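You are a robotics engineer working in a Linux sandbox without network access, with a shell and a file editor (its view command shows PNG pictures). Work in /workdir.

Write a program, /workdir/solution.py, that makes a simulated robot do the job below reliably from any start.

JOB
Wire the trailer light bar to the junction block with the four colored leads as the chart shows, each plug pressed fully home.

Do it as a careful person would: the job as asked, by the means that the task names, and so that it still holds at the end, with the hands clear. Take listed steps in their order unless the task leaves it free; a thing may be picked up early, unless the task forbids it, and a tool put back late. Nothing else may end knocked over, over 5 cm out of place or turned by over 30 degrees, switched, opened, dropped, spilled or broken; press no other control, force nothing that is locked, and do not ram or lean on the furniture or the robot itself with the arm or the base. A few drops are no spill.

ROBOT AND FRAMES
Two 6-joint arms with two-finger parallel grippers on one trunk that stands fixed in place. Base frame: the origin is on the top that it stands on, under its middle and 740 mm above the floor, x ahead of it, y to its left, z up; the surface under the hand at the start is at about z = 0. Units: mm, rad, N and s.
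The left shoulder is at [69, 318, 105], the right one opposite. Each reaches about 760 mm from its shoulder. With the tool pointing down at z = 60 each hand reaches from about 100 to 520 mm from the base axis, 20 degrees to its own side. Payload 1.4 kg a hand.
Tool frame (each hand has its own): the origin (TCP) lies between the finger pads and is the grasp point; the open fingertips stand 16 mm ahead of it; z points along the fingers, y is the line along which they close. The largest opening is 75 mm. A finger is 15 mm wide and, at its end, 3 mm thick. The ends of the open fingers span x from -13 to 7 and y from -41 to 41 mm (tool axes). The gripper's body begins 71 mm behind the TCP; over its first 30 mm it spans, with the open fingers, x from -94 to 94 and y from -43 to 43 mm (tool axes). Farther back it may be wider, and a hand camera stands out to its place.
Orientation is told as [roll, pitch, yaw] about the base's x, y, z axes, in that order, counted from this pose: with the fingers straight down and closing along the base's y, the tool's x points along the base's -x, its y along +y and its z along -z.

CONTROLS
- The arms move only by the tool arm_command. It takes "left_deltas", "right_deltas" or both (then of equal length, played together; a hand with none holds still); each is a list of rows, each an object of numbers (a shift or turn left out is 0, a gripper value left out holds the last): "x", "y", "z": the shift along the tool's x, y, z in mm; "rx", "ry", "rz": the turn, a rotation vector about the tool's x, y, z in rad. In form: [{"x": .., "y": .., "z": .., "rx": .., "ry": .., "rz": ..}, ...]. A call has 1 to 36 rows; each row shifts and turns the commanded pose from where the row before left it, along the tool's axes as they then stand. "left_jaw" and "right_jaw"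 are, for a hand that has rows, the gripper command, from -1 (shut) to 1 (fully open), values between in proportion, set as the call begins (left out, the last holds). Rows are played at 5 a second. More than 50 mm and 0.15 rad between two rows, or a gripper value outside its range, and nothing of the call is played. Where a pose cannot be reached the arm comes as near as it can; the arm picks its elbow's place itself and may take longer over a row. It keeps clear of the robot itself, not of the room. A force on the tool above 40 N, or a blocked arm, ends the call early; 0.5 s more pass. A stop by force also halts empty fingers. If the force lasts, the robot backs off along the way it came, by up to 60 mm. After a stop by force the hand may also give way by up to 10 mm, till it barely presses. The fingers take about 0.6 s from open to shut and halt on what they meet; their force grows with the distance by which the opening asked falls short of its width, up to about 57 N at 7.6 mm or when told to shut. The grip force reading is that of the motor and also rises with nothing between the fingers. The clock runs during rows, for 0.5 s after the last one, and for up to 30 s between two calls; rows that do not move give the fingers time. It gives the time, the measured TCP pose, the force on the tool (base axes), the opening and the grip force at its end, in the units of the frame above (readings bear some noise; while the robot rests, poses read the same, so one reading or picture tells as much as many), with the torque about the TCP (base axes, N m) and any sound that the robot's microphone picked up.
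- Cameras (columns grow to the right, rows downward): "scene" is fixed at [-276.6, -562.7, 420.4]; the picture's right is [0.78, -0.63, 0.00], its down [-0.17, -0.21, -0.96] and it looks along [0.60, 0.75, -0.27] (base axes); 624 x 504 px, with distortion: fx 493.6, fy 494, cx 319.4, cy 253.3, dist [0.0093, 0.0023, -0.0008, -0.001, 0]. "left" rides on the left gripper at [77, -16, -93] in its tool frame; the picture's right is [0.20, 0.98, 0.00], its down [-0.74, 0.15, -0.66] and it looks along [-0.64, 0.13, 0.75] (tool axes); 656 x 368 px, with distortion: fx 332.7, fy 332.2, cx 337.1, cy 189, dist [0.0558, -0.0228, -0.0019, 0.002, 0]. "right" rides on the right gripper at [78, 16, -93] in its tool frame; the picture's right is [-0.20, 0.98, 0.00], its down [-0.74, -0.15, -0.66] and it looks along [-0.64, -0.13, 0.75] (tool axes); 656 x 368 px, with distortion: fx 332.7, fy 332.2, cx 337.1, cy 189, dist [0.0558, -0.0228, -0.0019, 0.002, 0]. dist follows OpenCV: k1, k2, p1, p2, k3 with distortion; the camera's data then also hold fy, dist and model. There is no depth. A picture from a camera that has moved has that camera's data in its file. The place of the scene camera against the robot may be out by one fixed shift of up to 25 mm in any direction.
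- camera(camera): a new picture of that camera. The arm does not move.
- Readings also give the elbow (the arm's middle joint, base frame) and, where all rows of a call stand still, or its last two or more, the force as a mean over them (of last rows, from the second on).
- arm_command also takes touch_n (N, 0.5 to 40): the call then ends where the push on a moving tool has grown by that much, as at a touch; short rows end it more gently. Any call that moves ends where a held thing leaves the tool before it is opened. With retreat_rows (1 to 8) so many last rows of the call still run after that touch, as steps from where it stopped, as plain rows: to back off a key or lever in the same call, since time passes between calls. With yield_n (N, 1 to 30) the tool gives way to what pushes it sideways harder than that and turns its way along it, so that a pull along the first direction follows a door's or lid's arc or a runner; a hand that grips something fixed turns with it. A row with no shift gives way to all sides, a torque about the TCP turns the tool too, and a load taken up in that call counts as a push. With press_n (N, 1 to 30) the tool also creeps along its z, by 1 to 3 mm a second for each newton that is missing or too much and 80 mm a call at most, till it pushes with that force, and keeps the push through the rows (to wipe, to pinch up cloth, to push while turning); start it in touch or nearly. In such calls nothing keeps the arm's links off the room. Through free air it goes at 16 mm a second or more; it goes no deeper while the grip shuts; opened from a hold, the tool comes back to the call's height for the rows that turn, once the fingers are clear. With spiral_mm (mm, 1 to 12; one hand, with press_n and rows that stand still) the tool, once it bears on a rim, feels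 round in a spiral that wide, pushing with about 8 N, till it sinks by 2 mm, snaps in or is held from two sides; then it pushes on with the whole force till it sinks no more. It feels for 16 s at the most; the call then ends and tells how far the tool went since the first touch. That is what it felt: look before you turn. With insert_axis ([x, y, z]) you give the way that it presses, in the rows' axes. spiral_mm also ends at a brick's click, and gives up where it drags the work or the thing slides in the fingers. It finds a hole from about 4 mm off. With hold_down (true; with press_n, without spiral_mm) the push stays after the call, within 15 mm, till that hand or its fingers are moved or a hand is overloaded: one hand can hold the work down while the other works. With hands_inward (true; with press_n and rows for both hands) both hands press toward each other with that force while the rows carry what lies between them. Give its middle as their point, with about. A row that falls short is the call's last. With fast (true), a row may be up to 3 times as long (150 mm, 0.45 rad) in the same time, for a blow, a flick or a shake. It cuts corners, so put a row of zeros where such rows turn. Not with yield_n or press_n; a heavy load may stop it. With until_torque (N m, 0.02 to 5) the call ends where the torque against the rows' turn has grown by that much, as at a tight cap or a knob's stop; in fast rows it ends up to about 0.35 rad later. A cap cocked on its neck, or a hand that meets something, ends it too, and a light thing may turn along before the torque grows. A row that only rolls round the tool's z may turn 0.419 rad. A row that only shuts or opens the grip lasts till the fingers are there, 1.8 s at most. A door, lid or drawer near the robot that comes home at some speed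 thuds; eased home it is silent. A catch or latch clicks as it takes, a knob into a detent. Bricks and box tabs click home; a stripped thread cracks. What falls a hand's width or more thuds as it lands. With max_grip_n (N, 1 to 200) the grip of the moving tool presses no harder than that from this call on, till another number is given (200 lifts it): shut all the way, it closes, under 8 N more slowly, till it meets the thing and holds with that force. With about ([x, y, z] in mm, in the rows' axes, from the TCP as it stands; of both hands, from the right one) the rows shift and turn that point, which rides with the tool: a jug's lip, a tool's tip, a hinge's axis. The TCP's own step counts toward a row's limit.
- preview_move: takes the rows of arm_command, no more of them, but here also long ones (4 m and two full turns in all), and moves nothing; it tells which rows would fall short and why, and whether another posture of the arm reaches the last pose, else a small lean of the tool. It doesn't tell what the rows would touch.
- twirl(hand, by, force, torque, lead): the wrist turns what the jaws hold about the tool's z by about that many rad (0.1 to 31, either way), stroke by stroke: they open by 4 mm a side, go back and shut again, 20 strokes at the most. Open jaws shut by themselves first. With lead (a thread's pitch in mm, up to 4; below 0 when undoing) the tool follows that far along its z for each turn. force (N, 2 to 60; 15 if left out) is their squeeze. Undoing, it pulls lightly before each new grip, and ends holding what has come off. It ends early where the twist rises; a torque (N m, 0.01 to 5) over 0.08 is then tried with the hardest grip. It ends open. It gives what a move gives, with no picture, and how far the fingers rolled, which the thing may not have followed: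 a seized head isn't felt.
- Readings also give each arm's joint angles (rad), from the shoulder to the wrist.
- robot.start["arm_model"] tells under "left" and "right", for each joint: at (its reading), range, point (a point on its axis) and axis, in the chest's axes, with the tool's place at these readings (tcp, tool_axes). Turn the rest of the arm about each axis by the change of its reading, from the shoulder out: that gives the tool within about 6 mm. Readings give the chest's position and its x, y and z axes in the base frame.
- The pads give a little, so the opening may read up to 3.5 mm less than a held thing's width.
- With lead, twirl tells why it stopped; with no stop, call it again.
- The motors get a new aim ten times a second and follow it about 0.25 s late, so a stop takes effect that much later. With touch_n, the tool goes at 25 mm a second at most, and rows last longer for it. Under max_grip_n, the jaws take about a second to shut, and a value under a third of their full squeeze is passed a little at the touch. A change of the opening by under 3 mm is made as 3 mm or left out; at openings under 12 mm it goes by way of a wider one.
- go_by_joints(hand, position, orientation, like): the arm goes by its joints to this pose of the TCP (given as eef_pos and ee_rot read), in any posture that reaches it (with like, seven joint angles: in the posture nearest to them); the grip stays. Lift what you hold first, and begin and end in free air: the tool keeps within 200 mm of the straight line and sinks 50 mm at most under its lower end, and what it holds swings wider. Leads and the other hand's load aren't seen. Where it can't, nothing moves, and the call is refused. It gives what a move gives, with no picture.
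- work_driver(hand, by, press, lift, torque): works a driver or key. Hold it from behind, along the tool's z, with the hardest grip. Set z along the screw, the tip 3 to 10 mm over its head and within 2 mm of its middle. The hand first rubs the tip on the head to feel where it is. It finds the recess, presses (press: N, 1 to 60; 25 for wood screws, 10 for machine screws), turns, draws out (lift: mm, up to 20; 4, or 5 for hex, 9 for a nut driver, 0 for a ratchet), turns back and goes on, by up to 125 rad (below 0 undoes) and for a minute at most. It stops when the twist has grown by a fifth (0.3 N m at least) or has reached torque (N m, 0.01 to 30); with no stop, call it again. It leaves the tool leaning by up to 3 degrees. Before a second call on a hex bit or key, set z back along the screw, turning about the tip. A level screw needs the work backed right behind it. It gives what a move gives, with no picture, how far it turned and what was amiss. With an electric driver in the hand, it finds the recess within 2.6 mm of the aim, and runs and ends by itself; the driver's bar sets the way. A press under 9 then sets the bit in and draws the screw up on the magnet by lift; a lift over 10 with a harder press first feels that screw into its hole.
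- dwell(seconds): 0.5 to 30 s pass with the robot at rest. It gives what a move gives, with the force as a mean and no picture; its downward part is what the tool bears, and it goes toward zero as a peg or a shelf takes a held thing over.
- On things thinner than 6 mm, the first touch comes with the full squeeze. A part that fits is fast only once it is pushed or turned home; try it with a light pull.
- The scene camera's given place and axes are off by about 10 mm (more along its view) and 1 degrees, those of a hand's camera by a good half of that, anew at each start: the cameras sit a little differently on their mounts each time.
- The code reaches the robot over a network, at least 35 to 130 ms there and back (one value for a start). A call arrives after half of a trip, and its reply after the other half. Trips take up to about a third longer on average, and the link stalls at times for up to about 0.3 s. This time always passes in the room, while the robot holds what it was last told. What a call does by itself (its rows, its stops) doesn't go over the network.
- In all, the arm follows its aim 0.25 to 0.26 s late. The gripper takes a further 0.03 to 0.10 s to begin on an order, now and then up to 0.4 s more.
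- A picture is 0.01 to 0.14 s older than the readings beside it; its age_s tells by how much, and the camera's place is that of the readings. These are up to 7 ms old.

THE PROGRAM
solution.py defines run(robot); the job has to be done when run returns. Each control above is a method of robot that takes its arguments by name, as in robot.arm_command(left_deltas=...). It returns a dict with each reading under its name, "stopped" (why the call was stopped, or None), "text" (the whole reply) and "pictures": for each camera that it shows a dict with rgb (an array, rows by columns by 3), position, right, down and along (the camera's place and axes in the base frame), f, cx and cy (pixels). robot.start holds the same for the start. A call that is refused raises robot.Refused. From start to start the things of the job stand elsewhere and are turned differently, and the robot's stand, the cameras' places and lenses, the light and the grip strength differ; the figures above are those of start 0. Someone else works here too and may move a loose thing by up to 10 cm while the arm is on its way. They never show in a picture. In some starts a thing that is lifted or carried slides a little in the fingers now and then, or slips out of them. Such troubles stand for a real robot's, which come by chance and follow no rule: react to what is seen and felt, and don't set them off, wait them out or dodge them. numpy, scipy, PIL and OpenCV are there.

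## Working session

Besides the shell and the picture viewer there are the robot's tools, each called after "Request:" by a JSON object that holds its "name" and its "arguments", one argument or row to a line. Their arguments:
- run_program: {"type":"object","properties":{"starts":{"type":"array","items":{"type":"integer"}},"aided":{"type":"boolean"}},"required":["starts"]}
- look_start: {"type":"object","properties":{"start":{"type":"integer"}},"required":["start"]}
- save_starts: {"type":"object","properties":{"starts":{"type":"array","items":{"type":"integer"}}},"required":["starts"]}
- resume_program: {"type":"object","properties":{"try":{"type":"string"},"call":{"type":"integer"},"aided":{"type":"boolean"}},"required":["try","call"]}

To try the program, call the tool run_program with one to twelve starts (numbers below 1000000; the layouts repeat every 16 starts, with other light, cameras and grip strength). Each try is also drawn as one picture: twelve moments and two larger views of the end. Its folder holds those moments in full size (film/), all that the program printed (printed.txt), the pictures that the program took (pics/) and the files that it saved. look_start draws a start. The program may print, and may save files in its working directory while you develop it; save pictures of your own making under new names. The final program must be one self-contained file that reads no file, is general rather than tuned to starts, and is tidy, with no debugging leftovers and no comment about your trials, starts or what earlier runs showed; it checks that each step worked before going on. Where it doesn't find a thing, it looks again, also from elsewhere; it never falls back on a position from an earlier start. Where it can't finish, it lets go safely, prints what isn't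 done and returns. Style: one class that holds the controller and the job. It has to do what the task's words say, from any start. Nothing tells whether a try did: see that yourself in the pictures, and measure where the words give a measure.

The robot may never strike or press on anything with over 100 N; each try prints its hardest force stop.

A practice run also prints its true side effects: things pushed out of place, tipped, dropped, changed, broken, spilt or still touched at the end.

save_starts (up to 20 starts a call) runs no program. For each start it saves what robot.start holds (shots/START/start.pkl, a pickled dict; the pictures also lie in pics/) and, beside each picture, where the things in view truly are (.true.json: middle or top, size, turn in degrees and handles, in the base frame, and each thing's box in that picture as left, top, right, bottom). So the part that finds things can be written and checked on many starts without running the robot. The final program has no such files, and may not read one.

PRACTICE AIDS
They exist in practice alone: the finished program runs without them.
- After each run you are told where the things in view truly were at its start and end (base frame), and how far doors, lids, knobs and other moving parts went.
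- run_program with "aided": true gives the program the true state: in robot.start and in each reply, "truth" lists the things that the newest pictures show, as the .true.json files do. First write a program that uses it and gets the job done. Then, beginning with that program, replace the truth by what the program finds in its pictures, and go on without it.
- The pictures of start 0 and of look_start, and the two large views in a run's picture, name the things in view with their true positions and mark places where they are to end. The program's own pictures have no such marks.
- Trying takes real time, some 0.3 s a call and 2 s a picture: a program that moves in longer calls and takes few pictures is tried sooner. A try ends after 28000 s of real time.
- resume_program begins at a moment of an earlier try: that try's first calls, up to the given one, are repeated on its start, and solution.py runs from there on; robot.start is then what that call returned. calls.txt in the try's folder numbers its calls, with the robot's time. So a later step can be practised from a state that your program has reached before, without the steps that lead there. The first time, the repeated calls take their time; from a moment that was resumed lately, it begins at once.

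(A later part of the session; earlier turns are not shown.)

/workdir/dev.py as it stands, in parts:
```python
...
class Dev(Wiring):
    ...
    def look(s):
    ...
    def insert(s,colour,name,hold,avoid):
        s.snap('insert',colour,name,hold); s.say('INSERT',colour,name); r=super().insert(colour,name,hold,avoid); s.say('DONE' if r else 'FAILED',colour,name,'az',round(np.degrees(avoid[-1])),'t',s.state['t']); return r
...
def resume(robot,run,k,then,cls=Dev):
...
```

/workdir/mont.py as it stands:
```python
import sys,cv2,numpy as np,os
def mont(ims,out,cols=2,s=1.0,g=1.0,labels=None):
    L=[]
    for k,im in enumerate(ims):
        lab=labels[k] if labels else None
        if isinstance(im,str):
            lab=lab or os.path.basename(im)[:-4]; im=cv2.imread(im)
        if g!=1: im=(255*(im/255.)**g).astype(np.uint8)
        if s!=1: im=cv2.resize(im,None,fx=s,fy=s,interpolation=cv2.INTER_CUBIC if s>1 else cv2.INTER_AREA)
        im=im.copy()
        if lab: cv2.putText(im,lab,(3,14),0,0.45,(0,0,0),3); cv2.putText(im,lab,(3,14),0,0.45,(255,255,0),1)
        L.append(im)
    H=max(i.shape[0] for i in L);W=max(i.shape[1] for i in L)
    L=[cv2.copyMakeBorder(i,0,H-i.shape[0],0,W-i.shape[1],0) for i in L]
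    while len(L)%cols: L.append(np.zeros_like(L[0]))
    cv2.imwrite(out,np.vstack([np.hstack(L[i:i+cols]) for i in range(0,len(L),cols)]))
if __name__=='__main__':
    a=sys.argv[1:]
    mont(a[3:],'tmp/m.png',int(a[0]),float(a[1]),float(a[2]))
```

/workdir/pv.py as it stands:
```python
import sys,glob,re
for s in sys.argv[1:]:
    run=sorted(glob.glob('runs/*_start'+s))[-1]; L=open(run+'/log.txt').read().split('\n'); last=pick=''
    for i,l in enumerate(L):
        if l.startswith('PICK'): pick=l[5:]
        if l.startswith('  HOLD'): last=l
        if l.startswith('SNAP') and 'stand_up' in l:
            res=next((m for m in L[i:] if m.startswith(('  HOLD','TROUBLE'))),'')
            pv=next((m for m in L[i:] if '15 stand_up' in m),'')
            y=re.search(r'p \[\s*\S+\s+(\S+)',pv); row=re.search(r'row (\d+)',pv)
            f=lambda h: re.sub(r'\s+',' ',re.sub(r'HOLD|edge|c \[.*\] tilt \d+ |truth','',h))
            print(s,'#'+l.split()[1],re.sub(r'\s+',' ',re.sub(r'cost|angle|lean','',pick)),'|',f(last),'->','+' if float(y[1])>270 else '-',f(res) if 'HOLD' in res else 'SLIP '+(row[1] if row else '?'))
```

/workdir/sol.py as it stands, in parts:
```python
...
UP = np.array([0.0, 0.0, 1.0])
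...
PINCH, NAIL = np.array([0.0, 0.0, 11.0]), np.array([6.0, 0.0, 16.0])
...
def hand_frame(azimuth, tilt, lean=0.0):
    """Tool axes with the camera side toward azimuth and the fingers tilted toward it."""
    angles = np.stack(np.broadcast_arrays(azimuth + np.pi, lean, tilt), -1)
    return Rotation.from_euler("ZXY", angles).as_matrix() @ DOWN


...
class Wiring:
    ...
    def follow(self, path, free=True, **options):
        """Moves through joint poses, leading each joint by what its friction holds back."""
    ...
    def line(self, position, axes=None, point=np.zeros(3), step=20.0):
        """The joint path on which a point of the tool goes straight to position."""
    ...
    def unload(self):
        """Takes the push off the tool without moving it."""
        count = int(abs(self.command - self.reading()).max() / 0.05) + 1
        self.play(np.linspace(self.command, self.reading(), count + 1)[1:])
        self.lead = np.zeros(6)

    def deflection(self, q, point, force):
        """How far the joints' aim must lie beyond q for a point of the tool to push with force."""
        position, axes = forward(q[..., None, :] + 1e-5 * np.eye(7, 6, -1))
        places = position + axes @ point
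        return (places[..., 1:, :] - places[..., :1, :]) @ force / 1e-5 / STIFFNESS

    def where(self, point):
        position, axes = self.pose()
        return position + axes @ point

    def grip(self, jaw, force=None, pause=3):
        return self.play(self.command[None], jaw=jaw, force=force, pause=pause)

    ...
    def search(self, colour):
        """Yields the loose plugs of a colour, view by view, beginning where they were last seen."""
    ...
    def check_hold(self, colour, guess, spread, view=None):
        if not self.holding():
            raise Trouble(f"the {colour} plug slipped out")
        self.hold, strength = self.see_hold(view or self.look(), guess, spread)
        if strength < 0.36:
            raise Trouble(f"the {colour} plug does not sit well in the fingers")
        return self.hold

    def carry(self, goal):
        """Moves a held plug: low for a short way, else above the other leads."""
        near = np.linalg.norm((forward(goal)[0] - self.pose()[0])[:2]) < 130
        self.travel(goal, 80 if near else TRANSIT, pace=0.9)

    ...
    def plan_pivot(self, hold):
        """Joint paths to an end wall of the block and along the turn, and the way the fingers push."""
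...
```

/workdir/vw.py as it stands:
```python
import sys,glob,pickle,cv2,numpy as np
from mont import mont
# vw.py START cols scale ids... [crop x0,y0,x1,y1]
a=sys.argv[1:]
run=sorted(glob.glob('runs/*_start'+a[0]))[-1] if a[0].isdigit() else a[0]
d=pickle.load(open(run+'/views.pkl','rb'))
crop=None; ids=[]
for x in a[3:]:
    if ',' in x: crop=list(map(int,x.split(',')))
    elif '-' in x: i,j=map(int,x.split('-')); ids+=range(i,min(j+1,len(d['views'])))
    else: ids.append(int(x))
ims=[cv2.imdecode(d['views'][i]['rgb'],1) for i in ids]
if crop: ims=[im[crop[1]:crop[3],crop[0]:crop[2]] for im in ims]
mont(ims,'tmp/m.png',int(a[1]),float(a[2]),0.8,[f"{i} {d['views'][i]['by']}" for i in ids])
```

View /workdir/start0/pics/000_scene.png

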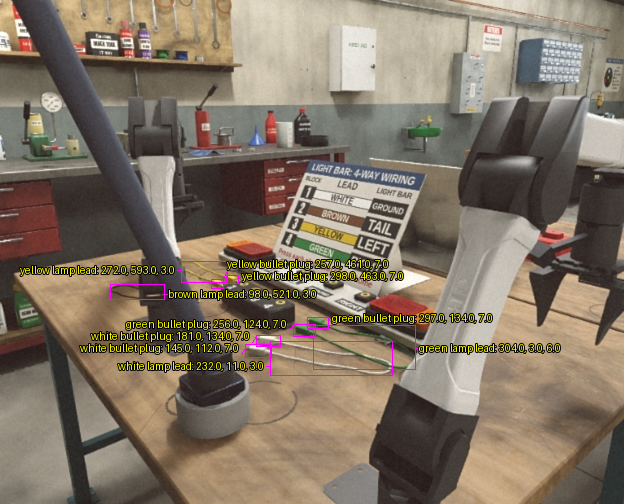

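```bash
cd /workdir; python pv.py 16 17 18 19; ls runs/018_start17 runs/018_start17/film
```

```text
16 #1 yellow [ 40. 197. 7.] 273 0.0 61 0 |  10 [18.4 -0.3 24.5] 55 0.57 [-0.7 1.2 13.6] 90 -> +  11 [ 1.3 -0. 34.5] 24 0.56 [-6.2 1.4 15.8] 26
16 #4 yellow [ 32. 127. 7.] 241 0.9 79 -9 |  16 [22. 0.4 17.4] 80 0.46 [ 2.3 -0.7 12.1] 90 -> +  17 [ 1.1 -0.1 36.2] 22 0.56 [-5.6 1.2 16.6] 23
16 #7 brown [-101. 138. 7.] 289 0.0 61 0 |  22 [18.9 -0. 24.6] 57 0.47 [ 1.5 0.1 14.7] 90 -> +  23 [ 0.9 -0.1 35.8] 22 0.59 [-6.2 0.7 16.5] 23
16 #13 green [ -5. -149. 7.] 104 0.0 61 0 |  34 [18.2 0. 23. ] 60 0.53 [-1. 4. 14.2] 90 -> -  35 [ 1. -0.1 34. ] 26 0.56 [-6.7 1.2 16.3] 28
16 #16 green [ 58. -131. 7.] 100 0.9 79 9 |  40 [23.3 -0.1 26.9] 55 0.55 [ 5.4 1.2 17.4] 90 -> -  41 [ 1. -0.3 36.3] 23 0.56 [-7.1 0.6 19.3] 25
16 #20 white [-114. -160. 7.] 121 0.0 61 0 |  47 [19.9 -0. 23.4] 60 0.57 [-2.2 3.6 15.1] 89 -> -  48 [ 2.1 -0.3 33.1] 25 0.51 [-7.2 0.7 16.8] 27
17 #1 yellow [ 46. 162. 7.] 270 0.4 61 0 |  10 [18.3 0.1 23.6] 65 0.56 [ 1.6 0.4 13.1] 90 -> +  11 [ 0.7 0.1 34.3] 28 0.57 [-8.4 0.1 14.7] 29
17 #4 yellow [ 25. 121. 7.] 241 0.62 79 0 |  16 [21.8 0.3 16. ] 83 0.43 [ 3.4 -0.8 9.9] 90 -> + SLIP 11
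17 #6 yellow [-24. 132. 7.] 225 0.65 70 0 |  20 [23.4 0.2 19.8] 72 0.53 [ 4.2 0.1 12.3] 90 -> + SLIP 6
17 #8 yellow [-59. 130. 7.] 222 2.18 90 9 |  24 [22.9 0.1 17.9] 78 0.47 [ 2.1 -1.7 12.8] 90 -> +  25 [ 0.6 0.2 35.3] 32 0.55 [-10.1 1. 17. ] 35
17 #11 brown [-72. 172. 7.] 303 0.0 61 0 |  30 [19.3 0.1 23.5] 64 0.52 [ 2.3 1.7 13.6] 90 -> +  31 [ 0.7 0. 34.4] 25 0.64 [-7.6 0.7 13.9] 26
17 #14 brown [ 34. 114. 7.] 202 1.0 90 0 |  38 [21.5 -0.4 10.9] 86 0.45 [ 6.6 -1.2 11.6] 90 -> -  39 [ 2.4 -0.5 39.5] 18 0.32 [17.9 1.1 5.6] 120
17 #19 green [ 52. -181. 7.] 75 0.3 61 9 |  53 [17.5 -0.2 26. ] 50 0.63 [ 0.2 -1.7 17.2] 90 -> -  54 [ 0.9 -0.3 35.6] 32 0.59 [-9.9 -1.1 18.6] 34
17 #22 green [ 34. -129. 7.] 119 0.9 79 9 |  59 [24.5 0.2 18.5] 77 0.6 [ 5.1 -1.2 12.5] 90 -> - SLIP 7
17 #24 green [ -49. -145. 7.] 140 0.8 79 0 |  65 [23.8 0.5 17.5] 78 0.53 [ 5.6 0.7 11.8] 90 -> - SLIP 8
17 #26 green [ -34. -124. 7.] 132 1.6 79 17 |  72 [25.9 0.3 17.2] 82 0.49 [ 6. -1. 15.3] 90 -> - SLIP 15
17 #28 white [-111. -193. 7.] 101 0.6 79 0 |  76 [23.2 -0. 16.1] 78 0.49 [ 3.4 -1.1 13.9] 90 -> -  77 [ 2.6 1.2 34.6] 33 0.48 [-3.1 0.4 14.4] 58
17 #33 white [ 13. -153. 7.] 245 1.19 70 9 |  83 [24.7 0.3 18.3] 78 0.55 [ 3.1 0. 11.8] 100 -> -  84 [ 1.9 -0.5 34.7] 25 0.53 [-9.3 -0.5 19.8] 30
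17 #37 white [ -58. -139. 7.] 163 4.65 70 0 |  92 [28.1 -0.2 11.6] 91 0.56 [ 6.8 -0.4 12.3] 88 -> - SLIP 15
18 #1 yellow [ 56. 171. 7.] 259 0.8 61 0 |  10 [20. 0.1 11.6] 87 0.41 [0.1 0.5 9.2] 90 -> -  11 [ 0.8 -0.2 26.9] 39 0.52 [-11.1 -0.6 11.2] 45
18 #2 yellow [ 56. 171. 7.] 259 0.8 61 0 |  11 [ 0.8 -0.2 26.9] 39 0.52 [-11.1 -0.6 11.2] 45 -> -  12 [ 0.7 -0.3 27.1] 39 0.54 [-11.5 -0.9 11.4] 45
18 #5 yellow [ -80. -118. 8.] 112 0.8 79 0 |  17 [20.4 -0.2 19. ] 71 0.53 [ 1.6 -0.7 12.5] 88 -> - SLIP 15
18 #8 yellow [-22. 200. 7.] 114 1.0 79 0 |  24 [25.4 -0.1 10.8] 90 0.45 [ 3.8 -1.4 9.4] 90 -> -  25 [ 0.6 -0.4 36.9] 27 0.51 [-7.8 -1.6 18.7] 30
18 #12 yellow [ -39. -114. 7.] 178 1.4 79 17 |  37 [22.6 0.1 19.5] 73 0.51 [ 3.7 -0.8 15.5] 90 -> - SLIP 11
18 #14 yellow [ -49. -123. 7.] 165 1.24 79 0 |  44 [24.9 0.1 9.7] 87 0.47 [5.5 1.7 8.5] 90 -> -  45 [ 1. -0.3 35.5] 32 0.53 [-7.8 -0.4 17.3] 34
18 #17 brown [-89. 122. 7.] 290 0.0 61 0 |  50 [19.2 -0.1 25. ] 64 0.49 [ 1.7 -0.4 14.3] 90 -> -  51 [ 0.7 -0.2 37.3] 28 0.56 [-8.4 -0.9 19.1] 30
18 #22 brown [-42. 199. 7.] 129 0.8 79 0 |  60 [19.9 -0.3 22.1] 72 0.6 [-1.2 -1.2 15.8] 90 -> -  61 [ 0.4 -0.3 37.4] 25 0.56 [-7.1 -0.8 18.5] 26
18 #25 green [ 44. -179. 7.] 100 0.6 79 0 |  66 [22.2 -0.2 15.9] 79 0.58 [ 1.4 -1.1 12.7] 90 -> -  67 [ 0.9 -0.1 34. ] 29 0.57 [-8.4 -1.5 15.5] 30
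18 #28 green [ 23. -120. 7.] 121 0.61 79 0 |  72 [24.9 -0.3 17.4] 77 0.59 [ 5.6 -0.6 12. ] 90 -> - SLIP 14
18 #30 green [ -31. -131. 7.] 137 0.65 70 0 |  78 [21.9 -0.1 21.1] 71 0.53 [ 3.7 0.4 12.6] 89 -> - SLIP 7
18 #32 green [ -34. -127. 7.] 139 1.54 70 9 |  86 [22.5 -0.1 20.4] 70 0.55 [ 3. 1.1 12.8] 89 -> - SLIP 6
18 #34 white [ -85. -186. 7.] 56 0.0 61 0 |  90 [18.5 0.3 23.2] 68 0.53 [ 1.4 -0.8 16. ] 90 -> -  91 [ 1.5 -0.5 34.9] 21 0.56 [-6.4 -1.3 16.9] 23
18 #37 white [ -15. -165. 7.] 169 0.6 79 0 |  96 [22.8 0.1 16.2] 73 0.56 [ 4. 1.4 10.2] 78 -> +  97 [ 1.2 -0.1 34.6] 32 0.48 [-10.2 0.3 17.3] 34
19 #1 yellow [ 44. 173. 7.] 264 0.47 61 0 |  10 [21.4 0.1 15.1] 81 0.49 [ 1.4 0.1 11.9] 90 -> +  11 [ 1. 0. 31.9] 33 0.54 [-8.4 0.3 13.5] 34
19 #4 yellow [ 17. 122. 7.] 238 0.6 79 0 |  16 [23.8 0.4 16.7] 80 0.43 [ 5.3 -1. 11.2] 90 -> + SLIP 9
19 #6 yellow [-29. 136. 7.] 220 0.65 70 0 |  20 [22.2 0. 20. ] 71 0.49 [ 3.1 0.2 11.8] 90 -> + SLIP 8
19 #8 yellow [-34. 129. 7.] 227 1.24 70 0 |  24 [21.6 -0.2 20. ] 68 0.55 [ 3.6 -1.7 13.2] 90 -> +  25 [ 1.1 -0.2 36.9] 27 0.55 [-8.2 0.5 19. ] 29
19 #11 brown [-98. 188. 7.] 246 0.0 61 0 |  30 [19.5 0.3 24.1] 65 0.49 [ 1.1 -2.4 16.3] 90 -> +  31 [ 0.6 -0.1 36.4] 23 0.61 [-6.5 0.7 16. ] 24
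19 #14 brown [-151. 191. 7.] 171 0.0 61 0 |  36 [19.2 -0.2 23.9] 63 0.49 [-0.7 -2.1 13.4] 89 -> +  37 [ 0.7 -0.2 37.5] 23 0.61 [-6.5 1.1 18. ] 25
19 #17 green [ 55. -192. 7.] 86 1.07 79 0 |  42 [22.8 -0.1 16.2] 78 0.53 [ 3.5 -0. 14.3] 90 -> -  43 [ 0.7 -0.2 34.9] 24 0.57 [-6.6 -0.7 16.2] 27
19 #20 green [ 50. -140. 7.] 129 1.24 90 0 |  48 [27.9 -0.7 8.6] 73 0.55 [ 8.7 -1.1 6.4] 69 -> -  49 [ 0.7 -0.1 34. ] 29 0.56 [-7.1 -0.8 15.5] 31
19 #24 white [-115. -197. 7.] 115 0.65 70 0 |  56 [20.9 -0.2 22.8] 63 0.53 [ 2.4 2.2 17.4] 89 -> -  57 [ 1. 0.2 35.6] 27 0.48 [-7.5 -0.9 18.4] 30
19 #29 white [ -65. -128. 7.] 183 1.3 79 9 |  67 [24.3 -0.1 16.4] 79 0.52 [ 3.2 0.6 13.2] 88 -> - SLIP 13
runs/018_start17:
calls.txt
film
film.png
log.txt
pics
printed.txt
solution.py
views.pkl

runs/018_start17/film:
00_0s.png
01_37s.png
02_74s.png
03_99s.png
04_148s.png
05_191s.png
06_272s.png
07_344s.png
08_481s.png
09_600s.png
10_784s.png
11_859s.png
```

```bash
cd /workdir; awk '/SNAP 4 /,/SNAP 9 /' runs/018_start17/log.txt | cut -c1-330
```

```text
SNAP 4 call 56 stand_up ['yellow']
   . 14 travel<carry t 110.3 p [251.1 390.5  38. ] lag [ -4.  11.   9. -12.  12.  -2.] F [0.8, 0.3, 0.6] o 16.6 15.9 
   . 1 stand_up<stand_up t 112.0 p [251.3 384.7  32.5] lag [ 0.  1.  9. -5. 12. -3.] F [-0.3, 0.6, 0.1] o 16.8 6.6 
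   . 15 stand_up<stand_up t 114.8 p [250.6 373.2  34.8] lag [0. 0. 0. 0. 0. 0.] F [0.2, 1.6, -2.1] o 0.0 32.0 ['stopped in row 11 (left hand): the held thing left the tool; the commanded pose is now the measured one']
   . 1 grip<stand_up t 116.2 p [251.  375.5  34.3] lag [ 1. -0.  0.  6. -9.  2.] F [-0.1, -0.7, 0.8] o 0.0 32.3 
   . 1 unload<stand_up t 117.0 p [250.9 375.9  34.2] lag [ 0. -0.  0.  0. -1.  0.] F [-0.5, -0.3, -0.3] o 0.0 32.4 
   . 4 stand_up<stand_up t 118.3 p [249.9 398.1  71.3] lag [ -0.  -2. -12.   5.   7.  -6.] F [0.2, -0.3, -0.1] o 0.0 31.9 
TROUBLE the yellow plug slipped out
   . 1 unload<let_go t 119.1 p [250.7 397.1  71.1] lag [-5. -2.  1.  0.  2. -1.] F [0.0, 0.7, -1.4] o 0.0 31.8 
   . 1 grip<let_go t 120.5 p [250.5 397.4  71.1] lag [-3. -2.  1.  0.  2. -1.] F [0.6, 0.0, -0.6] o 25.1 0.1 
SNAP 5 call 64 connect ['yellow', '3']
   . 10 travel<view_of t 124.5 p [197.3 432.1 168.2] lag [-11.  -8.  12.  12.  -6.  -1.] F [0.6, 1.5, 0.7] o 25.1 0.1 
  LOOK 17 view_of
PICK yellow [-24. 132.   7.] 225 cost 0.65 angle 70 lean 0
   . 14 travel<pick t 132.8 p [262.  404.9  66.9] lag [ 4. 16. -8. -6. 17. 10.] F [-0.5, 0.6, 0.9] o 25.1 0.1 
  LOOK 18 pick
  find 18 yellow  [(0.89, [-28, 129, 7], 223)] truth [([-28, 129, 9], 90), ([156, 150, 54], 1)]
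   . 2 pick<pick t 134.7 p [257.7 405.3  39.5] lag [ 3. 11.  3. -9. 13.  2.] F [1.1, 1.8, 1.1] o 25.1 0.0 
  LOOK 19 pick
  find 19 yellow  [(0.85, [-28, 130, 7], 223)] truth [([-28, 129, 9], 90), ([156, 150, 54], 1)]
   . 1 pick<pick t 135.8 p [258.8 406.4  32. ] lag [  1.   7.   7. -12.  11.   5.] F [0.1, 0.2, 0.7] o 25.1 0.0 
   . 3 pick<pick t 137.0 p [260.  408.   17.3] lag [ -5.  10.  17. -21.   9.   5.] F [1.4, 0.9, 5.2] o 25.1 0.0 
   . 1 grip<pick t 139.4 p [259.1 408.8  17.4] lag [ -4.  11.  17. -22.   2.   4.] F [1.8, 1.8, 4.2] o 15.6 11.9 
   . 3 pick<pick t 140.7 p [262.2 407.   50.7] lag [ -6. -13.  -7.  12.   1.   3.] F [0.0, -0.2, -2.2] o 15.4 12.1 
  LOOK 20 check_hold
  HOLD 20 [23.4  0.2 19.8] 72 edge 0.53 c [ 2.9  0.2 13.2] tilt 92 truth [ 4.2  0.1 12.3] 90
SNAP 6 call 75 stand_up ['yellow']
   . 16 travel<carry t 144.7 p [253.4 391.7  40.8] lag [-5.  3. 10. -3. 15.  3.] F [1.4, 1.7, 1.4] o 15.4 12.0 
   . 1 stand_up<stand_up t 146.5 p [252.2 386.2  38.5] lag [ 2. -8.  9.  9. 15.  7.] F [0.9, 0.9, 0.8] o 15.9 6.0 
   . 15 stand_up<stand_up t 148.2 p [249.1 375.   34.4] lag [0. 0. 0. 0. 0. 0.] F [0.7, 0.1, -2.3] o 0.0 13.7 ['stopped in row 6 (left hand): the held thing left the tool; the commanded pose is now the measured one']
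   . 1 grip<stand_up t 149.6 p [249.2 375.6  34.1] lag [-1. -1. -0.  2. -4. -2.] F [-0.7, -0.4, 0.0] o 0.0 13.6 
   . 1 unload<stand_up t 150.4 p [249.2 375.6  34.1] lag [-0. -0. -0.  0. -1.  1.] F [0.1, 0.5, -0.9] o 0.0 13.8 
   . 4 stand_up<stand_up t 151.7 p [248.8 398.5  67.7] lag [ -6.  12. -17.  11.  -4.  -6.] F [-0.6, -0.4, -1.1] o 0.0 13.5 
TROUBLE the yellow plug slipped out
   . 1 unload<let_go t 152.5 p [248.7 399.   67.4] lag [ 1. -0. -1.  2. -1.  0.] F [0.1, -1.2, -0.4] o 0.0 13.3 
   . 1 grip<let_go t 153.9 p [249.  399.1  67.4] lag [ 1. -1.  0.  2. -1. -0.] F [-0.1, -1.8, -0.6] o 25.1 0.0 
SNAP 7 call 83 connect ['yellow', '3']
   . 10 travel<view_of t 157.9 p [197.  431.2 167.9] lag [-14.  -4.   9.   9. -13. -10.] F [0.9, 0.6, 0.6] o 25.1 0.1 
  LOOK 21 view_of
PICK yellow [-59. 130.   7.] 222 cost 2.18 angle 90 lean 9
   . 13 travel<pick t 165.9 p [230.6 399.9  70.2] lag [  7.   9.  20. -24.  13.   6.] F [0.1, 0.1, -0.1] o 25.1 0.0 
  LOOK 22 pick
  find 22 yellow  [(0.91, [-62, 129, 7], 220)] truth [([-63, 126, 8], 90), ([156, 150, 54], 1)]
   . 4 pick<pick t 167.7 p [226.5 396.5  40.8] lag [  5.  16. -21.  -1.  12.  -2.] F [-1.9, -0.5, -0.8] o 25.1 0.0 
  LOOK 23 pick
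  find 23 yellow  [(0.89, [-63, 128, 7], 217)] truth [([-63, 126, 8], 90), ([156, 150, 54], 1)]
   . 1 pick<pick t 168.9 p [228.6 398.   32.5] lag [ 8.  9.  8. -6. 12. -1.] F [0.8, 0.0, 1.4] o 25.1 0.1 
   . 3 pick<pick t 170.1 p [228.3 397.3  20.6] lag [  4.  23.  15. -26.  11.   5.] F [1.7, 0.2, 7.1] o 24.8 0.1 
   . 1 grip<pick t 172.7 p [229.  396.3  19.5] lag [ -2.  20.  14. -23.  11.   1.] F [1.6, 0.7, 6.1] o 13.6 15.4 
   . 3 pick<pick t 173.8 p [231.1 398.6  52.7] lag [ -7. -14.  -7.   9.   7.  -5.] F [0.2, -0.6, -1.5] o 13.6 15.2 
  LOOK 24 check_hold
  HOLD 24 [22.9  0.1 17.9] 78 edge 0.47 c [ 1.9  0.1 13.3] tilt 89 truth [ 2.1 -1.7 12.8] 90
SNAP 8 call 94 stand_up ['yellow']
   . 14 travel<carry t 177.5 p [250.9 392.5  38.5] lag [ 1.  7.  6. -1. 11.  6.] F [0.0, 1.0, 1.5] o 13.6 15.3 
   . 1 stand_up<stand_up t 179.3 p [249.9 385.7  34.2] lag [-1. -2.  5.  7.  7. -1.] F [-0.5, -0.7, 1.3] o 13.8 6.6 
   . 15 stand_up<stand_up t 182.8 p [253.  373.6  36.9] lag [  9.  13.  21.  91. -79.  -4.] F [-1.0, 5.5, 2.9] o 13.8 4.7 
   . 1 grip<stand_up t 184.2 p [253.  373.6  36.7] lag [ 11.  13.  20.  92. -77.  -2.] F [0.6, 5.2, 3.0] o 12.7 59.0 
   . 2 unload<stand_up t 185.2 p [252.  375.9  36. ] lag [  3.  -1.   1.   2. -12.   1.] F [-0.7, 1.2, 1.7] o 12.7 58.8 
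   . 4 stand_up<stand_up t 186.6 p [251.2 397.2  71.5] lag [ 10. -12. -14.  14.  10.  13.] F [-1.1, -0.1, -1.9] o 12.7 59.0 
  LOOK 25 check_hold
  HOLD 25 [ 0.6  0.2 35.3] 32 edge 0.55 c [-10.8   0.2  17.1] tilt 32 truth [-10.1   1.   17. ] 35
SNAP 9 call 101 insert ['yellow', '3']
```

```bash
cd /workdir; python vw.py 17 4 0.75 9-11 14-25
```

```text
(no output)
```

View /workdir/tmp/m.png

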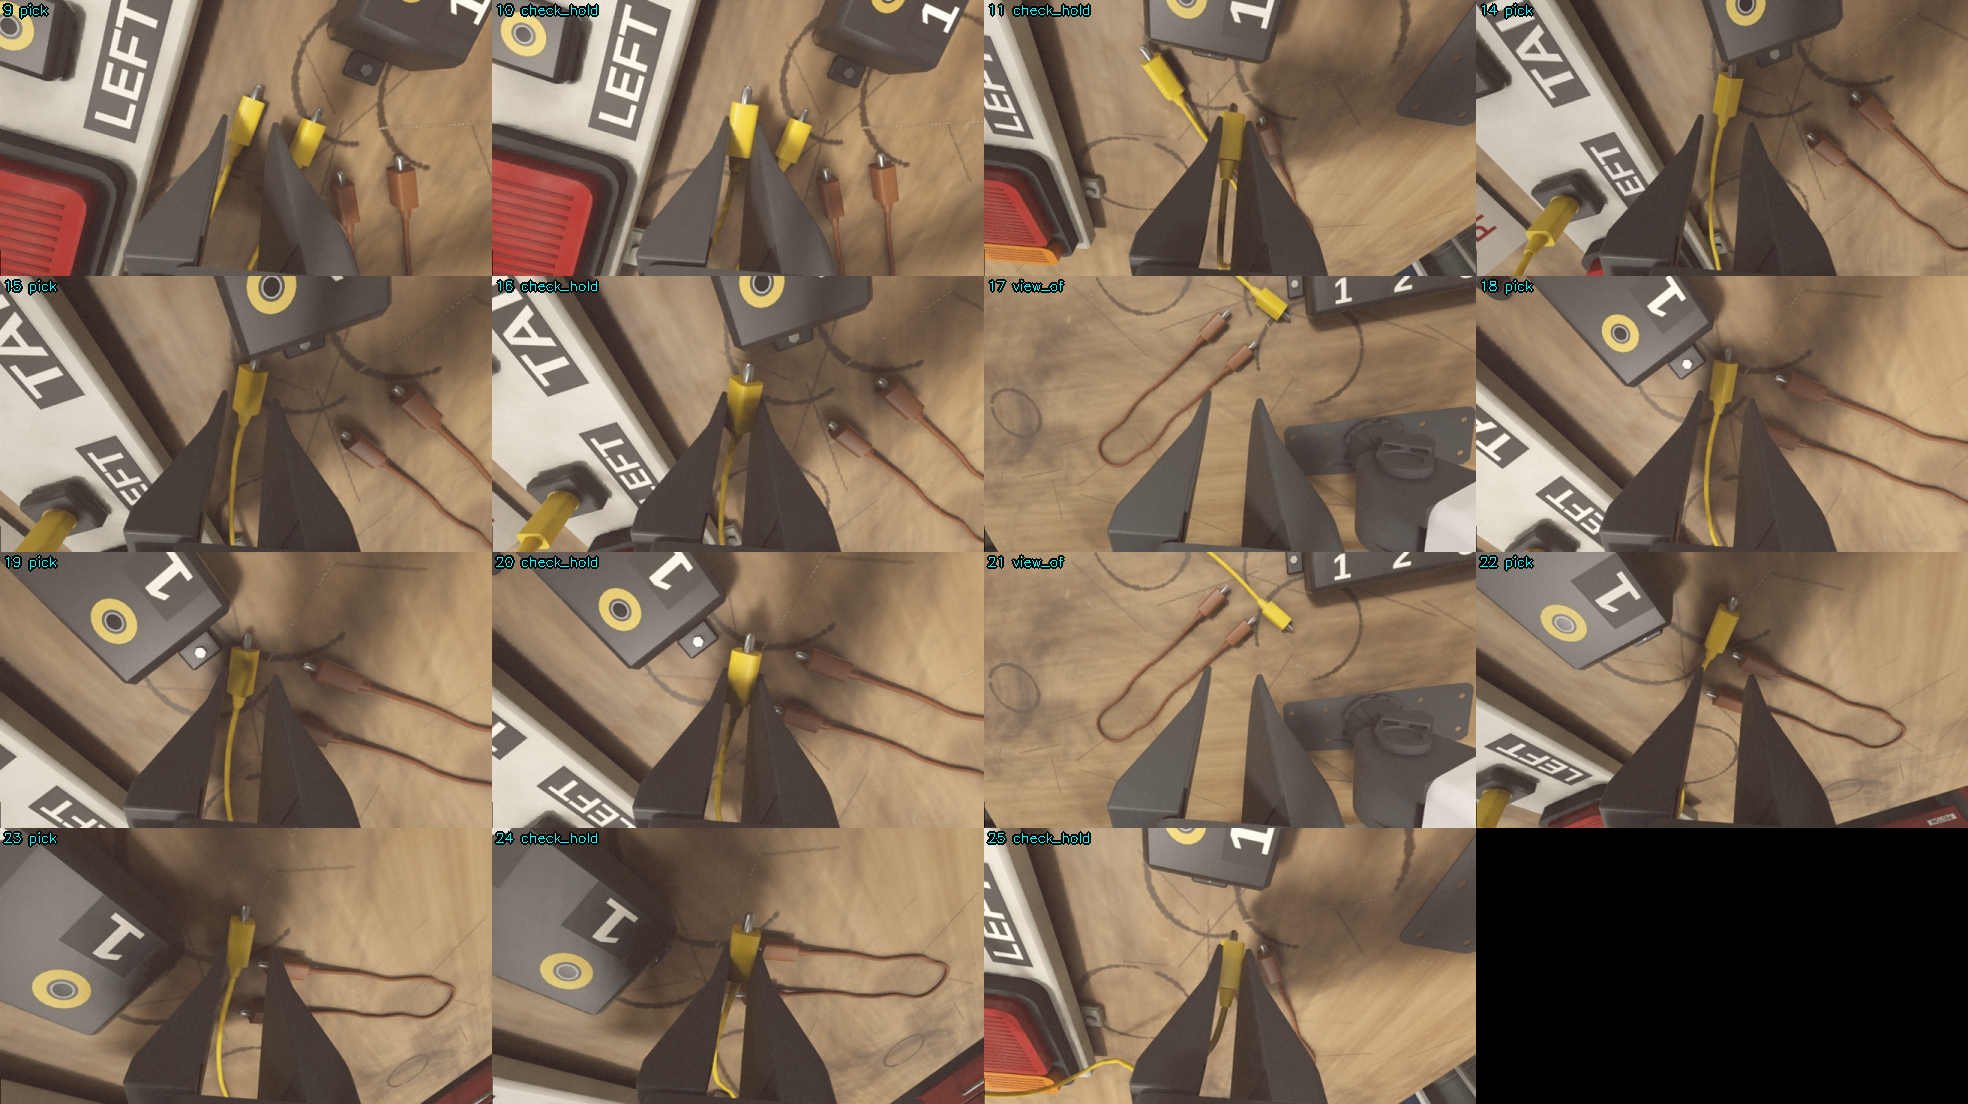

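```bash
cd /workdir; cat > pv.py <<'EOF'
import sys,glob,re
for s in sys.argv[1:]:
    run=sorted(glob.glob('runs/*_start'+s))[-1] if s.isdigit() else s; L=open(run+'/log.txt').read().split('\n'); last=pick=o=''
    for i,l in enumerate(L):
        if l.startswith('PICK'): pick=l[5:]
        if l.startswith('  HOLD'): last=l
        m=re.search(r' o (\S+) (\S+)',l)
        if m: o=m[1]+'/'+m[2]
        if l.startswith('SNAP') and 'stand_up' in l:
            res=next((m for m in L[i:] if m.startswith(('  HOLD','TROUBLE'))),'')
            pv=next((m for m in L[i:] if re.search(r'\. 1\d stand_up',m)),'')
            y=re.search(r'p \[\s*\S+\s+(\S+)',pv); row=re.search(r'row (\d+)',pv)
            f=lambda h: re.sub(r'\s+',' ',re.sub(r'HOLD|edge|c \[.*\] tilt \d+ |truth','',h))
            print(s[-7:],'#'+l.split()[1],re.sub(r'\s+',' ',re.sub(r'cost|angle|lean','',pick)),'| o',o,f(last),'->','+' if y and float(y[1])>270 else '-',f(res) if 'HOLD' in res else 'SLIP '+(row[1] if row else '?'))
EOF
python pv.py 16 17 18 19 | cut -c1-150
```

```text
16 #1 yellow [ 40. 197. 7.] 273 0.0 61 0 | o 13.5/15.2  10 [18.4 -0.3 24.5] 55 0.57 [-0.7 1.2 13.6] 90 -> +  11 [ 1.3 -0. 34.5] 24 0.56 [-6.2 1.4 15.8
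16 #4 yellow [ 32. 127. 7.] 241 0.9 79 -9 | o 13.5/15.1  16 [22. 0.4 17.4] 80 0.46 [ 2.3 -0.7 12.1] 90 -> +  17 [ 1.1 -0.1 36.2] 22 0.56 [-5.6 1.2 16.
16 #7 brown [-101. 138. 7.] 289 0.0 61 0 | o 13.5/15.3  22 [18.9 -0. 24.6] 57 0.47 [ 1.5 0.1 14.7] 90 -> +  23 [ 0.9 -0.1 35.8] 22 0.59 [-6.2 0.7 16.5
16 #13 green [ -5. -149. 7.] 104 0.0 61 0 | o 13.5/15.7  34 [18.2 0. 23. ] 60 0.53 [-1. 4. 14.2] 90 -> -  35 [ 1. -0.1 34. ] 26 0.56 [-6.7 1.2 16.3] 2
16 #16 green [ 58. -131. 7.] 100 0.9 79 9 | o 13.5/15.4  40 [23.3 -0.1 26.9] 55 0.55 [ 5.4 1.2 17.4] 90 -> -  41 [ 1. -0.3 36.3] 23 0.56 [-7.1 0.6 19.
16 #20 white [-114. -160. 7.] 121 0.0 61 0 | o 13.5/15.2  47 [19.9 -0. 23.4] 60 0.57 [-2.2 3.6 15.1] 89 -> -  48 [ 2.1 -0.3 33.1] 25 0.51 [-7.2 0.7 16
17 #1 yellow [ 46. 162. 7.] 270 0.4 61 0 | o 13.6/15.7  10 [18.3 0.1 23.6] 65 0.56 [ 1.6 0.4 13.1] 90 -> +  11 [ 0.7 0.1 34.3] 28 0.57 [-8.4 0.1 14.7]
17 #4 yellow [ 25. 121. 7.] 241 0.62 79 0 | o 16.6/15.9  16 [21.8 0.3 16. ] 83 0.43 [ 3.4 -0.8 9.9] 90 -> + SLIP 11
17 #6 yellow [-24. 132. 7.] 225 0.65 70 0 | o 15.4/12.1  20 [23.4 0.2 19.8] 72 0.53 [ 4.2 0.1 12.3] 90 -> + SLIP 6
17 #8 yellow [-59. 130. 7.] 222 2.18 90 9 | o 13.6/15.2  24 [22.9 0.1 17.9] 78 0.47 [ 2.1 -1.7 12.8] 90 -> +  25 [ 0.6 0.2 35.3] 32 0.55 [-10.1 1. 17.
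17 #11 brown [-72. 172. 7.] 303 0.0 61 0 | o 13.6/15.2  30 [19.3 0.1 23.5] 64 0.52 [ 2.3 1.7 13.6] 90 -> +  31 [ 0.7 0. 34.4] 25 0.64 [-7.6 0.7 13.9] 
17 #14 brown [ 34. 114. 7.] 202 1.0 90 0 | o 15.4/13.6  38 [21.5 -0.4 10.9] 86 0.45 [ 6.6 -1.2 11.6] 90 -> -  39 [ 2.4 -0.5 39.5] 18 0.32 [17.9 1.1 5.
17 #19 green [ 52. -181. 7.] 75 0.3 61 9 | o 14.5/8.6  53 [17.5 -0.2 26. ] 50 0.63 [ 0.2 -1.7 17.2] 90 -> -  54 [ 0.9 -0.3 35.6] 32 0.59 [-9.9 -1.1 18
17 #22 green [ 34. -129. 7.] 119 0.9 79 9 | o 15.6/14.9  59 [24.5 0.2 18.5] 77 0.6 [ 5.1 -1.2 12.5] 90 -> - SLIP 7
17 #24 green [ -49. -145. 7.] 140 0.8 79 0 | o 16.3/13.9  65 [23.8 0.5 17.5] 78 0.53 [ 5.6 0.7 11.8] 90 -> - SLIP 8
17 #26 green [ -34. -124. 7.] 132 1.6 79 17 | o 16.6/15.4  72 [25.9 0.3 17.2] 82 0.49 [ 6. -1. 15.3] 90 -> - SLIP 15
17 #28 white [-111. -193. 7.] 101 0.6 79 0 | o 13.6/15.0  76 [23.2 -0. 16.1] 78 0.49 [ 3.4 -1.1 13.9] 90 -> -  77 [ 2.6 1.2 34.6] 33 0.48 [-3.1 0.4 14
17 #33 white [ 13. -153. 7.] 245 1.19 70 9 | o 14.0/15.9  83 [24.7 0.3 18.3] 78 0.55 [ 3.1 0. 11.8] 100 -> -  84 [ 1.9 -0.5 34.7] 25 0.53 [-9.3 -0.5 1
17 #37 white [ -58. -139. 7.] 163 4.65 70 0 | o 13.6/16.2  92 [28.1 -0.2 11.6] 91 0.56 [ 6.8 -0.4 12.3] 88 -> - SLIP 15
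18 #1 yellow [ 56. 171. 7.] 259 0.8 61 0 | o 13.5/15.8  10 [20. 0.1 11.6] 87 0.41 [0.1 0.5 9.2] 90 -> -  11 [ 0.8 -0.2 26.9] 39 0.52 [-11.1 -0.6 11.2]
18 #2 yellow [ 56. 171. 7.] 259 0.8 61 0 | o 13.0/58.8  11 [ 0.8 -0.2 26.9] 39 0.52 [-11.1 -0.6 11.2] 45 -> -  12 [ 0.7 -0.3 27.1] 39 0.54 [-11.5 -0.9
18 #5 yellow [ -80. -118. 8.] 112 0.8 79 0 | o 14.9/11.8  17 [20.4 -0.2 19. ] 71 0.53 [ 1.6 -0.7 12.5] 88 -> - SLIP 15
18 #8 yellow [-22. 200. 7.] 114 1.0 79 0 | o 13.5/16.0  24 [25.4 -0.1 10.8] 90 0.45 [ 3.8 -1.4 9.4] 90 -> -  25 [ 0.6 -0.4 36.9] 27 0.51 [-7.8 -1.6 18
18 #12 yellow [ -39. -114. 7.] 178 1.4 79 17 | o 15.5/12.3  37 [22.6 0.1 19.5] 73 0.51 [ 3.7 -0.8 15.5] 90 -> - SLIP 11
18 #14 yellow [ -49. -123. 7.] 165 1.24 79 0 | o 16.4/16.4  44 [24.9 0.1 9.7] 87 0.47 [5.5 1.7 8.5] 90 -> -  45 [ 1. -0.3 35.5] 32 0.53 [-7.8 -0.4 17.
18 #17 brown [-89. 122. 7.] 290 0.0 61 0 | o 13.5/15.9  50 [19.2 -0.1 25. ] 64 0.49 [ 1.7 -0.4 14.3] 90 -> -  51 [ 0.7 -0.2 37.3] 28 0.56 [-8.4 -0.9 1
18 #22 brown [-42. 199. 7.] 129 0.8 79 0 | o 13.5/15.3  60 [19.9 -0.3 22.1] 72 0.6 [-1.2 -1.2 15.8] 90 -> -  61 [ 0.4 -0.3 37.4] 25 0.56 [-7.1 -0.8 18
18 #25 green [ 44. -179. 7.] 100 0.6 79 0 | o 13.5/16.3  66 [22.2 -0.2 15.9] 79 0.58 [ 1.4 -1.1 12.7] 90 -> -  67 [ 0.9 -0.1 34. ] 29 0.57 [-8.4 -1.5 
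18 #28 green [ 23. -120. 7.] 121 0.61 79 0 | o 15.3/10.7  72 [24.9 -0.3 17.4] 77 0.59 [ 5.6 -0.6 12. ] 90 -> - SLIP 14
18 #30 green [ -31. -131. 7.] 137 0.65 70 0 | o 16.2/15.8  78 [21.9 -0.1 21.1] 71 0.53 [ 3.7 0.4 12.6] 89 -> - SLIP 7
18 #32 green [ -34. -127. 7.] 139 1.54 70 9 | o 15.5/13.3  86 [22.5 -0.1 20.4] 70 0.55 [ 3. 1.1 12.8] 89 -> - SLIP 6
18 #34 white [ -85. -186. 7.] 56 0.0 61 0 | o 13.5/16.2  90 [18.5 0.3 23.2] 68 0.53 [ 1.4 -0.8 16. ] 90 -> -  91 [ 1.5 -0.5 34.9] 21 0.56 [-6.4 -1.3 1
18 #37 white [ -15. -165. 7.] 169 0.6 79 0 | o 13.7/16.9  96 [22.8 0.1 16.2] 73 0.56 [ 4. 1.4 10.2] 78 -> +  97 [ 1.2 -0.1 34.6] 32 0.48 [-10.2 0.3 17
19 #1 yellow [ 44. 173. 7.] 264 0.47 61 0 | o 13.5/15.4  10 [21.4 0.1 15.1] 81 0.49 [ 1.4 0.1 11.9] 90 -> +  11 [ 1. 0. 31.9] 33 0.54 [-8.4 0.3 13.5] 
19 #4 yellow [ 17. 122. 7.] 238 0.6 79 0 | o 16.5/14.6  16 [23.8 0.4 16.7] 80 0.43 [ 5.3 -1. 11.2] 90 -> + SLIP 9
19 #6 yellow [-29. 136. 7.] 220 0.65 70 0 | o 16.2/14.7  20 [22.2 0. 20. ] 71 0.49 [ 3.1 0.2 11.8] 90 -> + SLIP 8
19 #8 yellow [-34. 129. 7.] 227 1.24 70 0 | o 15.0/9.6  24 [21.6 -0.2 20. ] 68 0.55 [ 3.6 -1.7 13.2] 90 -> +  25 [ 1.1 -0.2 36.9] 27 0.55 [-8.2 0.5 19
19 #11 brown [-98. 188. 7.] 246 0.0 61 0 | o 13.5/15.7  30 [19.5 0.3 24.1] 65 0.49 [ 1.1 -2.4 16.3] 90 -> +  31 [ 0.6 -0.1 36.4] 23 0.61 [-6.5 0.7 16.
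19 #14 brown [-151. 191. 7.] 171 0.0 61 0 | o 14.8/11.4  36 [19.2 -0.2 23.9] 63 0.49 [-0.7 -2.1 13.4] 89 -> +  37 [ 0.7 -0.2 37.5] 23 0.61 [-6.5 1.1 1
19 #17 green [ 55. -192. 7.] 86 1.07 79 0 | o 13.5/14.7  42 [22.8 -0.1 16.2] 78 0.53 [ 3.5 -0. 14.3] 90 -> -  43 [ 0.7 -0.2 34.9] 24 0.57 [-6.6 -0.7 1
19 #20 green [ 50. -140. 7.] 129 1.24 90 0 | o 15.6/13.0  48 [27.9 -0.7 8.6] 73 0.55 [ 8.7 -1.1 6.4] 69 -> -  49 [ 0.7 -0.1 34. ] 29 0.56 [-7.1 -0.8 1
19 #24 white [-115. -197. 7.] 115 0.65 70 0 | o 13.5/15.5  56 [20.9 -0.2 22.8] 63 0.53 [ 2.4 2.2 17.4] 89 -> -  57 [ 1. 0.2 35.6] 27 0.48 [-7.5 -0.9 1
19 #29 white [ -65. -128. 7.] 183 1.3 79 9 | o 14.2/14.9  67 [24.3 -0.1 16.4] 79 0.52 [ 3.2 0.6 13.2] 88 -> - SLIP 13
```

```bash
cd /workdir; cat > solution.py <<'EOF'
import sys; sys.path.insert(0,'/workdir')
from dev import *
def then(w,colour,hold):
    w.grip(0,force=30,pause=4)
    w.grip(0,force=200,pause=5)
    w.grip(0,pause=10)
    w.grip(13,force=200,pause=5)
    w.look()
    path,inward=w.plan_pivot(hold)
    w.carry(path[0]); w.follow(path[1:2])
    harder = path[-1] + np.outer([1, 2, 2], w.deflection(path[-1], NAIL, inward))
    P=np.vstack([path[2:], harder])
    for i in range(0,15,3):
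        w.follow(P[i:i+3],free=False); w.look()
    w.grip(0, force=200); w.unload()
    axes = hand_frame(np.arctan2(inward[1], inward[0]), 0)
    w.follow(w.line(w.where(NAIL) - 22 * inward + 36 * UP, axes, NAIL, step=12))
    w.check_hold(colour, np.array([1.5, 0, 36, 0.37]), [1.5, 0.5, 3, 0.13])
    for j in (13.0,0,13.4,0,12.6):
        w.grip(j,pause=5)
    w.grip(0,force=2,pause=5)
    w.grip(0,force=5,pause=5)
def run(robot): resume(robot,'018_start17',4,then)
EOF
```

```text
(no output)
```

Request:
{"name": "resume_program", "arguments": {
  "try": "018_start17",
  "call": 56,
  "aided": true
}}

```text
start 17: the program ran to its end; ended at 142 s after 28 calls; force stops 0; side effects: bar lead yellow a is still touched; picture: runs/019_start17/film.png
truly, at the start (base frame, mm): white lamp lead middle [191.0, -41.0, 4.0]; white bullet plug middle [145.0, 84.0, 7.0], turned 14.0 degrees; white bullet plug middle [187.0, 91.0, 7.0], turned 18.0 degrees; brown lamp lead middle [132.0, 559.0, 3.0]; brown bullet plug middle [186.0, 438.0, 7.0], turned -176.0 degrees; brown bullet plug middle [221.0, 461.0, 7.0], turned 75.0 degrees; yellow lamp lead middle [287.0, 560.0, 3.0]; yellow bullet plug middle [264.0, 429.0, 7.0], turned 126.0 degrees; yellow bullet plug middle [306.0, 429.0, 7.0], turned 152.0 degrees; green lamp lead middle [258.0, -29.0, 3.0]
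truly, at the end (base frame, mm): white lamp lead middle [191.0, -41.0, 4.0]; white bullet plug middle [145.0, 84.0, 7.0], turned 14.0 degrees; white bullet plug middle [187.0, 91.0, 7.0], turned 18.0 degrees; brown lamp lead middle [132.0, 559.0, 3.0]; brown bullet plug middle [186.0, 438.0, 7.0], turned -176.0 degrees; brown bullet plug middle [221.0, 461.0, 7.0], turned -58.0 degrees; yellow lamp lead middle [331.0, 514.0, 66.0]; yellow bullet plug middle [230.0, 409.0, 61.0], turned -163.0 degrees; yellow bullet plug middle [416.0, 420.0, 54.0], turned -110.0 degrees; green lamp lead middle [258.0, -29.0, 3.0]; light bar chart middle [596.0, 253.0, 133.0], turned -91.0 degrees
```

```bash
cd /workdir; cut -c1-260 runs/019_start17/log.txt; python vw.py 17 4 0.75 0-7
```

```text
   . 1 grip<then t 108.3 p [311.7 396.8  51.2] lag [ -7.  -7. -12.   8.  -2.  -8.] F [0.7, -0.8, -1.1] o 16.1 27.9 
   . 1 grip<then t 110.1 p [311.9 396.5  51.3] lag [ -6.  -7. -12.   8.   2.  -4.] F [0.2, -0.8, -1.6] o 16.1 58.5 
   . 1 grip<then t 112.8 p [311.9 396.7  51.4] lag [ -6.  -7. -11.   8.   2.  -4.] F [0.4, -0.6, -0.9] o 16.1 59.2 
   . 1 grip<then t 114.6 p [311.9 396.7  51.4] lag [ -6.  -7. -12.   8.   1.  -4.] F [0.2, -0.7, -0.8] o 16.1 29.9 
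  LOOK 0 then
   . 14 travel<carry t 118.1 p [250.5 390.7  38.1] lag [  0.  13.   9. -13.  14.   0.] F [-0.5, 0.0, 1.0] o 16.1 30.4 
   . 1 then<resume t 118.8 p [249.4 385.6  34.4] lag [ 12.  15.   7. -10.  19.  14.] F [-0.3, 0.0, 0.1] o 16.1 29.9 
   . 3 then<resume t 120.1 p [250.1 385.2  32.9] lag [ -3.   4.  -8.  19. -56. -16.] F [1.2, 1.7, -1.1] o 16.1 30.7 
  LOOK 1 then
   . 3 then<resume t 121.4 p [250.9 387.6  34.3] lag [ -0.  10.  -8.  46. -83. -14.] F [-2.3, 2.5, -2.0] o 16.1 30.7 
  LOOK 2 then
   . 3 then<resume t 122.6 p [252.9 389.8  33.9] lag [   3.    9.   -4.   77. -102.   -5.] F [-2.4, 4.1, -1.5] o 16.1 30.6 
  LOOK 3 then
   . 3 then<resume t 123.9 p [255.6 391.8  32.6] lag [   6.   10.    3.  109. -118.   -5.] F [-1.0, 6.0, -2.8] o 16.1 30.1 
  LOOK 4 then
   . 3 then<resume t 125.1 p [256.3 390.8  32.4] lag [  21.   10.   28.  138. -140.    6.] F [-0.9, 11.9, 2.0] o 16.1 30.0 
  LOOK 5 then
   . 1 grip<then t 126.8 p [256.2 390.8  32.5] lag [  21.   11.   27.  139. -139.    6.] F [-0.9, 10.9, 0.4] o 16.1 58.7 
   . 3 unload<then t 127.9 p [255.4 394.2  31.7] lag [  1.  -1.   2.   3. -18.  -1.] F [0.4, 2.2, -0.3] o 16.1 58.9 
   . 4 then<resume t 129.3 p [256.1 413.4  68.5] lag [-11.  -9.  -9.   3.  13. -11.] F [-1.1, -1.0, -2.5] o 16.1 58.5 
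  LOOK 6 check_hold
  HOLD 6 [ 0.7 -0.6 39. ] 20 edge 0.47 c [-6.6 -0.6 18.7] tilt 20 truth [ 4.  -0.2  9. ] 79
   . 1 grip<then t 131.4 p [255.8 414.5  69.2] lag [-10.  -4. -10.   5.   6. -10.] F [-0.1, -0.9, -0.5] o 16.1 30.4 
   . 1 grip<then t 133.4 p [255.8 414.9  69.5] lag [ -9.  -3.  -9.   6.   7. -10.] F [0.9, -0.6, 0.1] o 16.1 58.8 
   . 1 grip<then t 135.1 p [255.9 415.   69.5] lag [ -8.  -3.  -9.   5.   7. -10.] F [-0.4, -0.3, -1.3] o 16.1 24.8 
   . 1 grip<then t 137.1 p [255.9 415.   69.5] lag [ -8.  -3.  -9.   5.   7. -10.] F [0.7, 0.1, -0.6] o 16.1 59.2 
   . 1 grip<then t 138.9 p [255.9 415.   69.6] lag [ -8.  -3.  -8.   5.   7. -10.] F [0.6, -0.3, -1.7] o 16.1 35.9 
   . 1 grip<then t 140.7 p [255.9 415.   69.6] lag [ -8.  -3.  -8.   5.   7. -10.] F [-0.1, 0.1, -0.4] o 16.8 6.7 
   . 1 grip<then t 142.5 p [255.9 415.1  69.7] lag [ -8.  -3.  -8.   5.   7. -10.] F [-0.2, -0.1, -1.1] o 16.8 6.1 
real time 39 calls 59 band [6.93  9.209 9.622 5.992 9.512 6.828]
```

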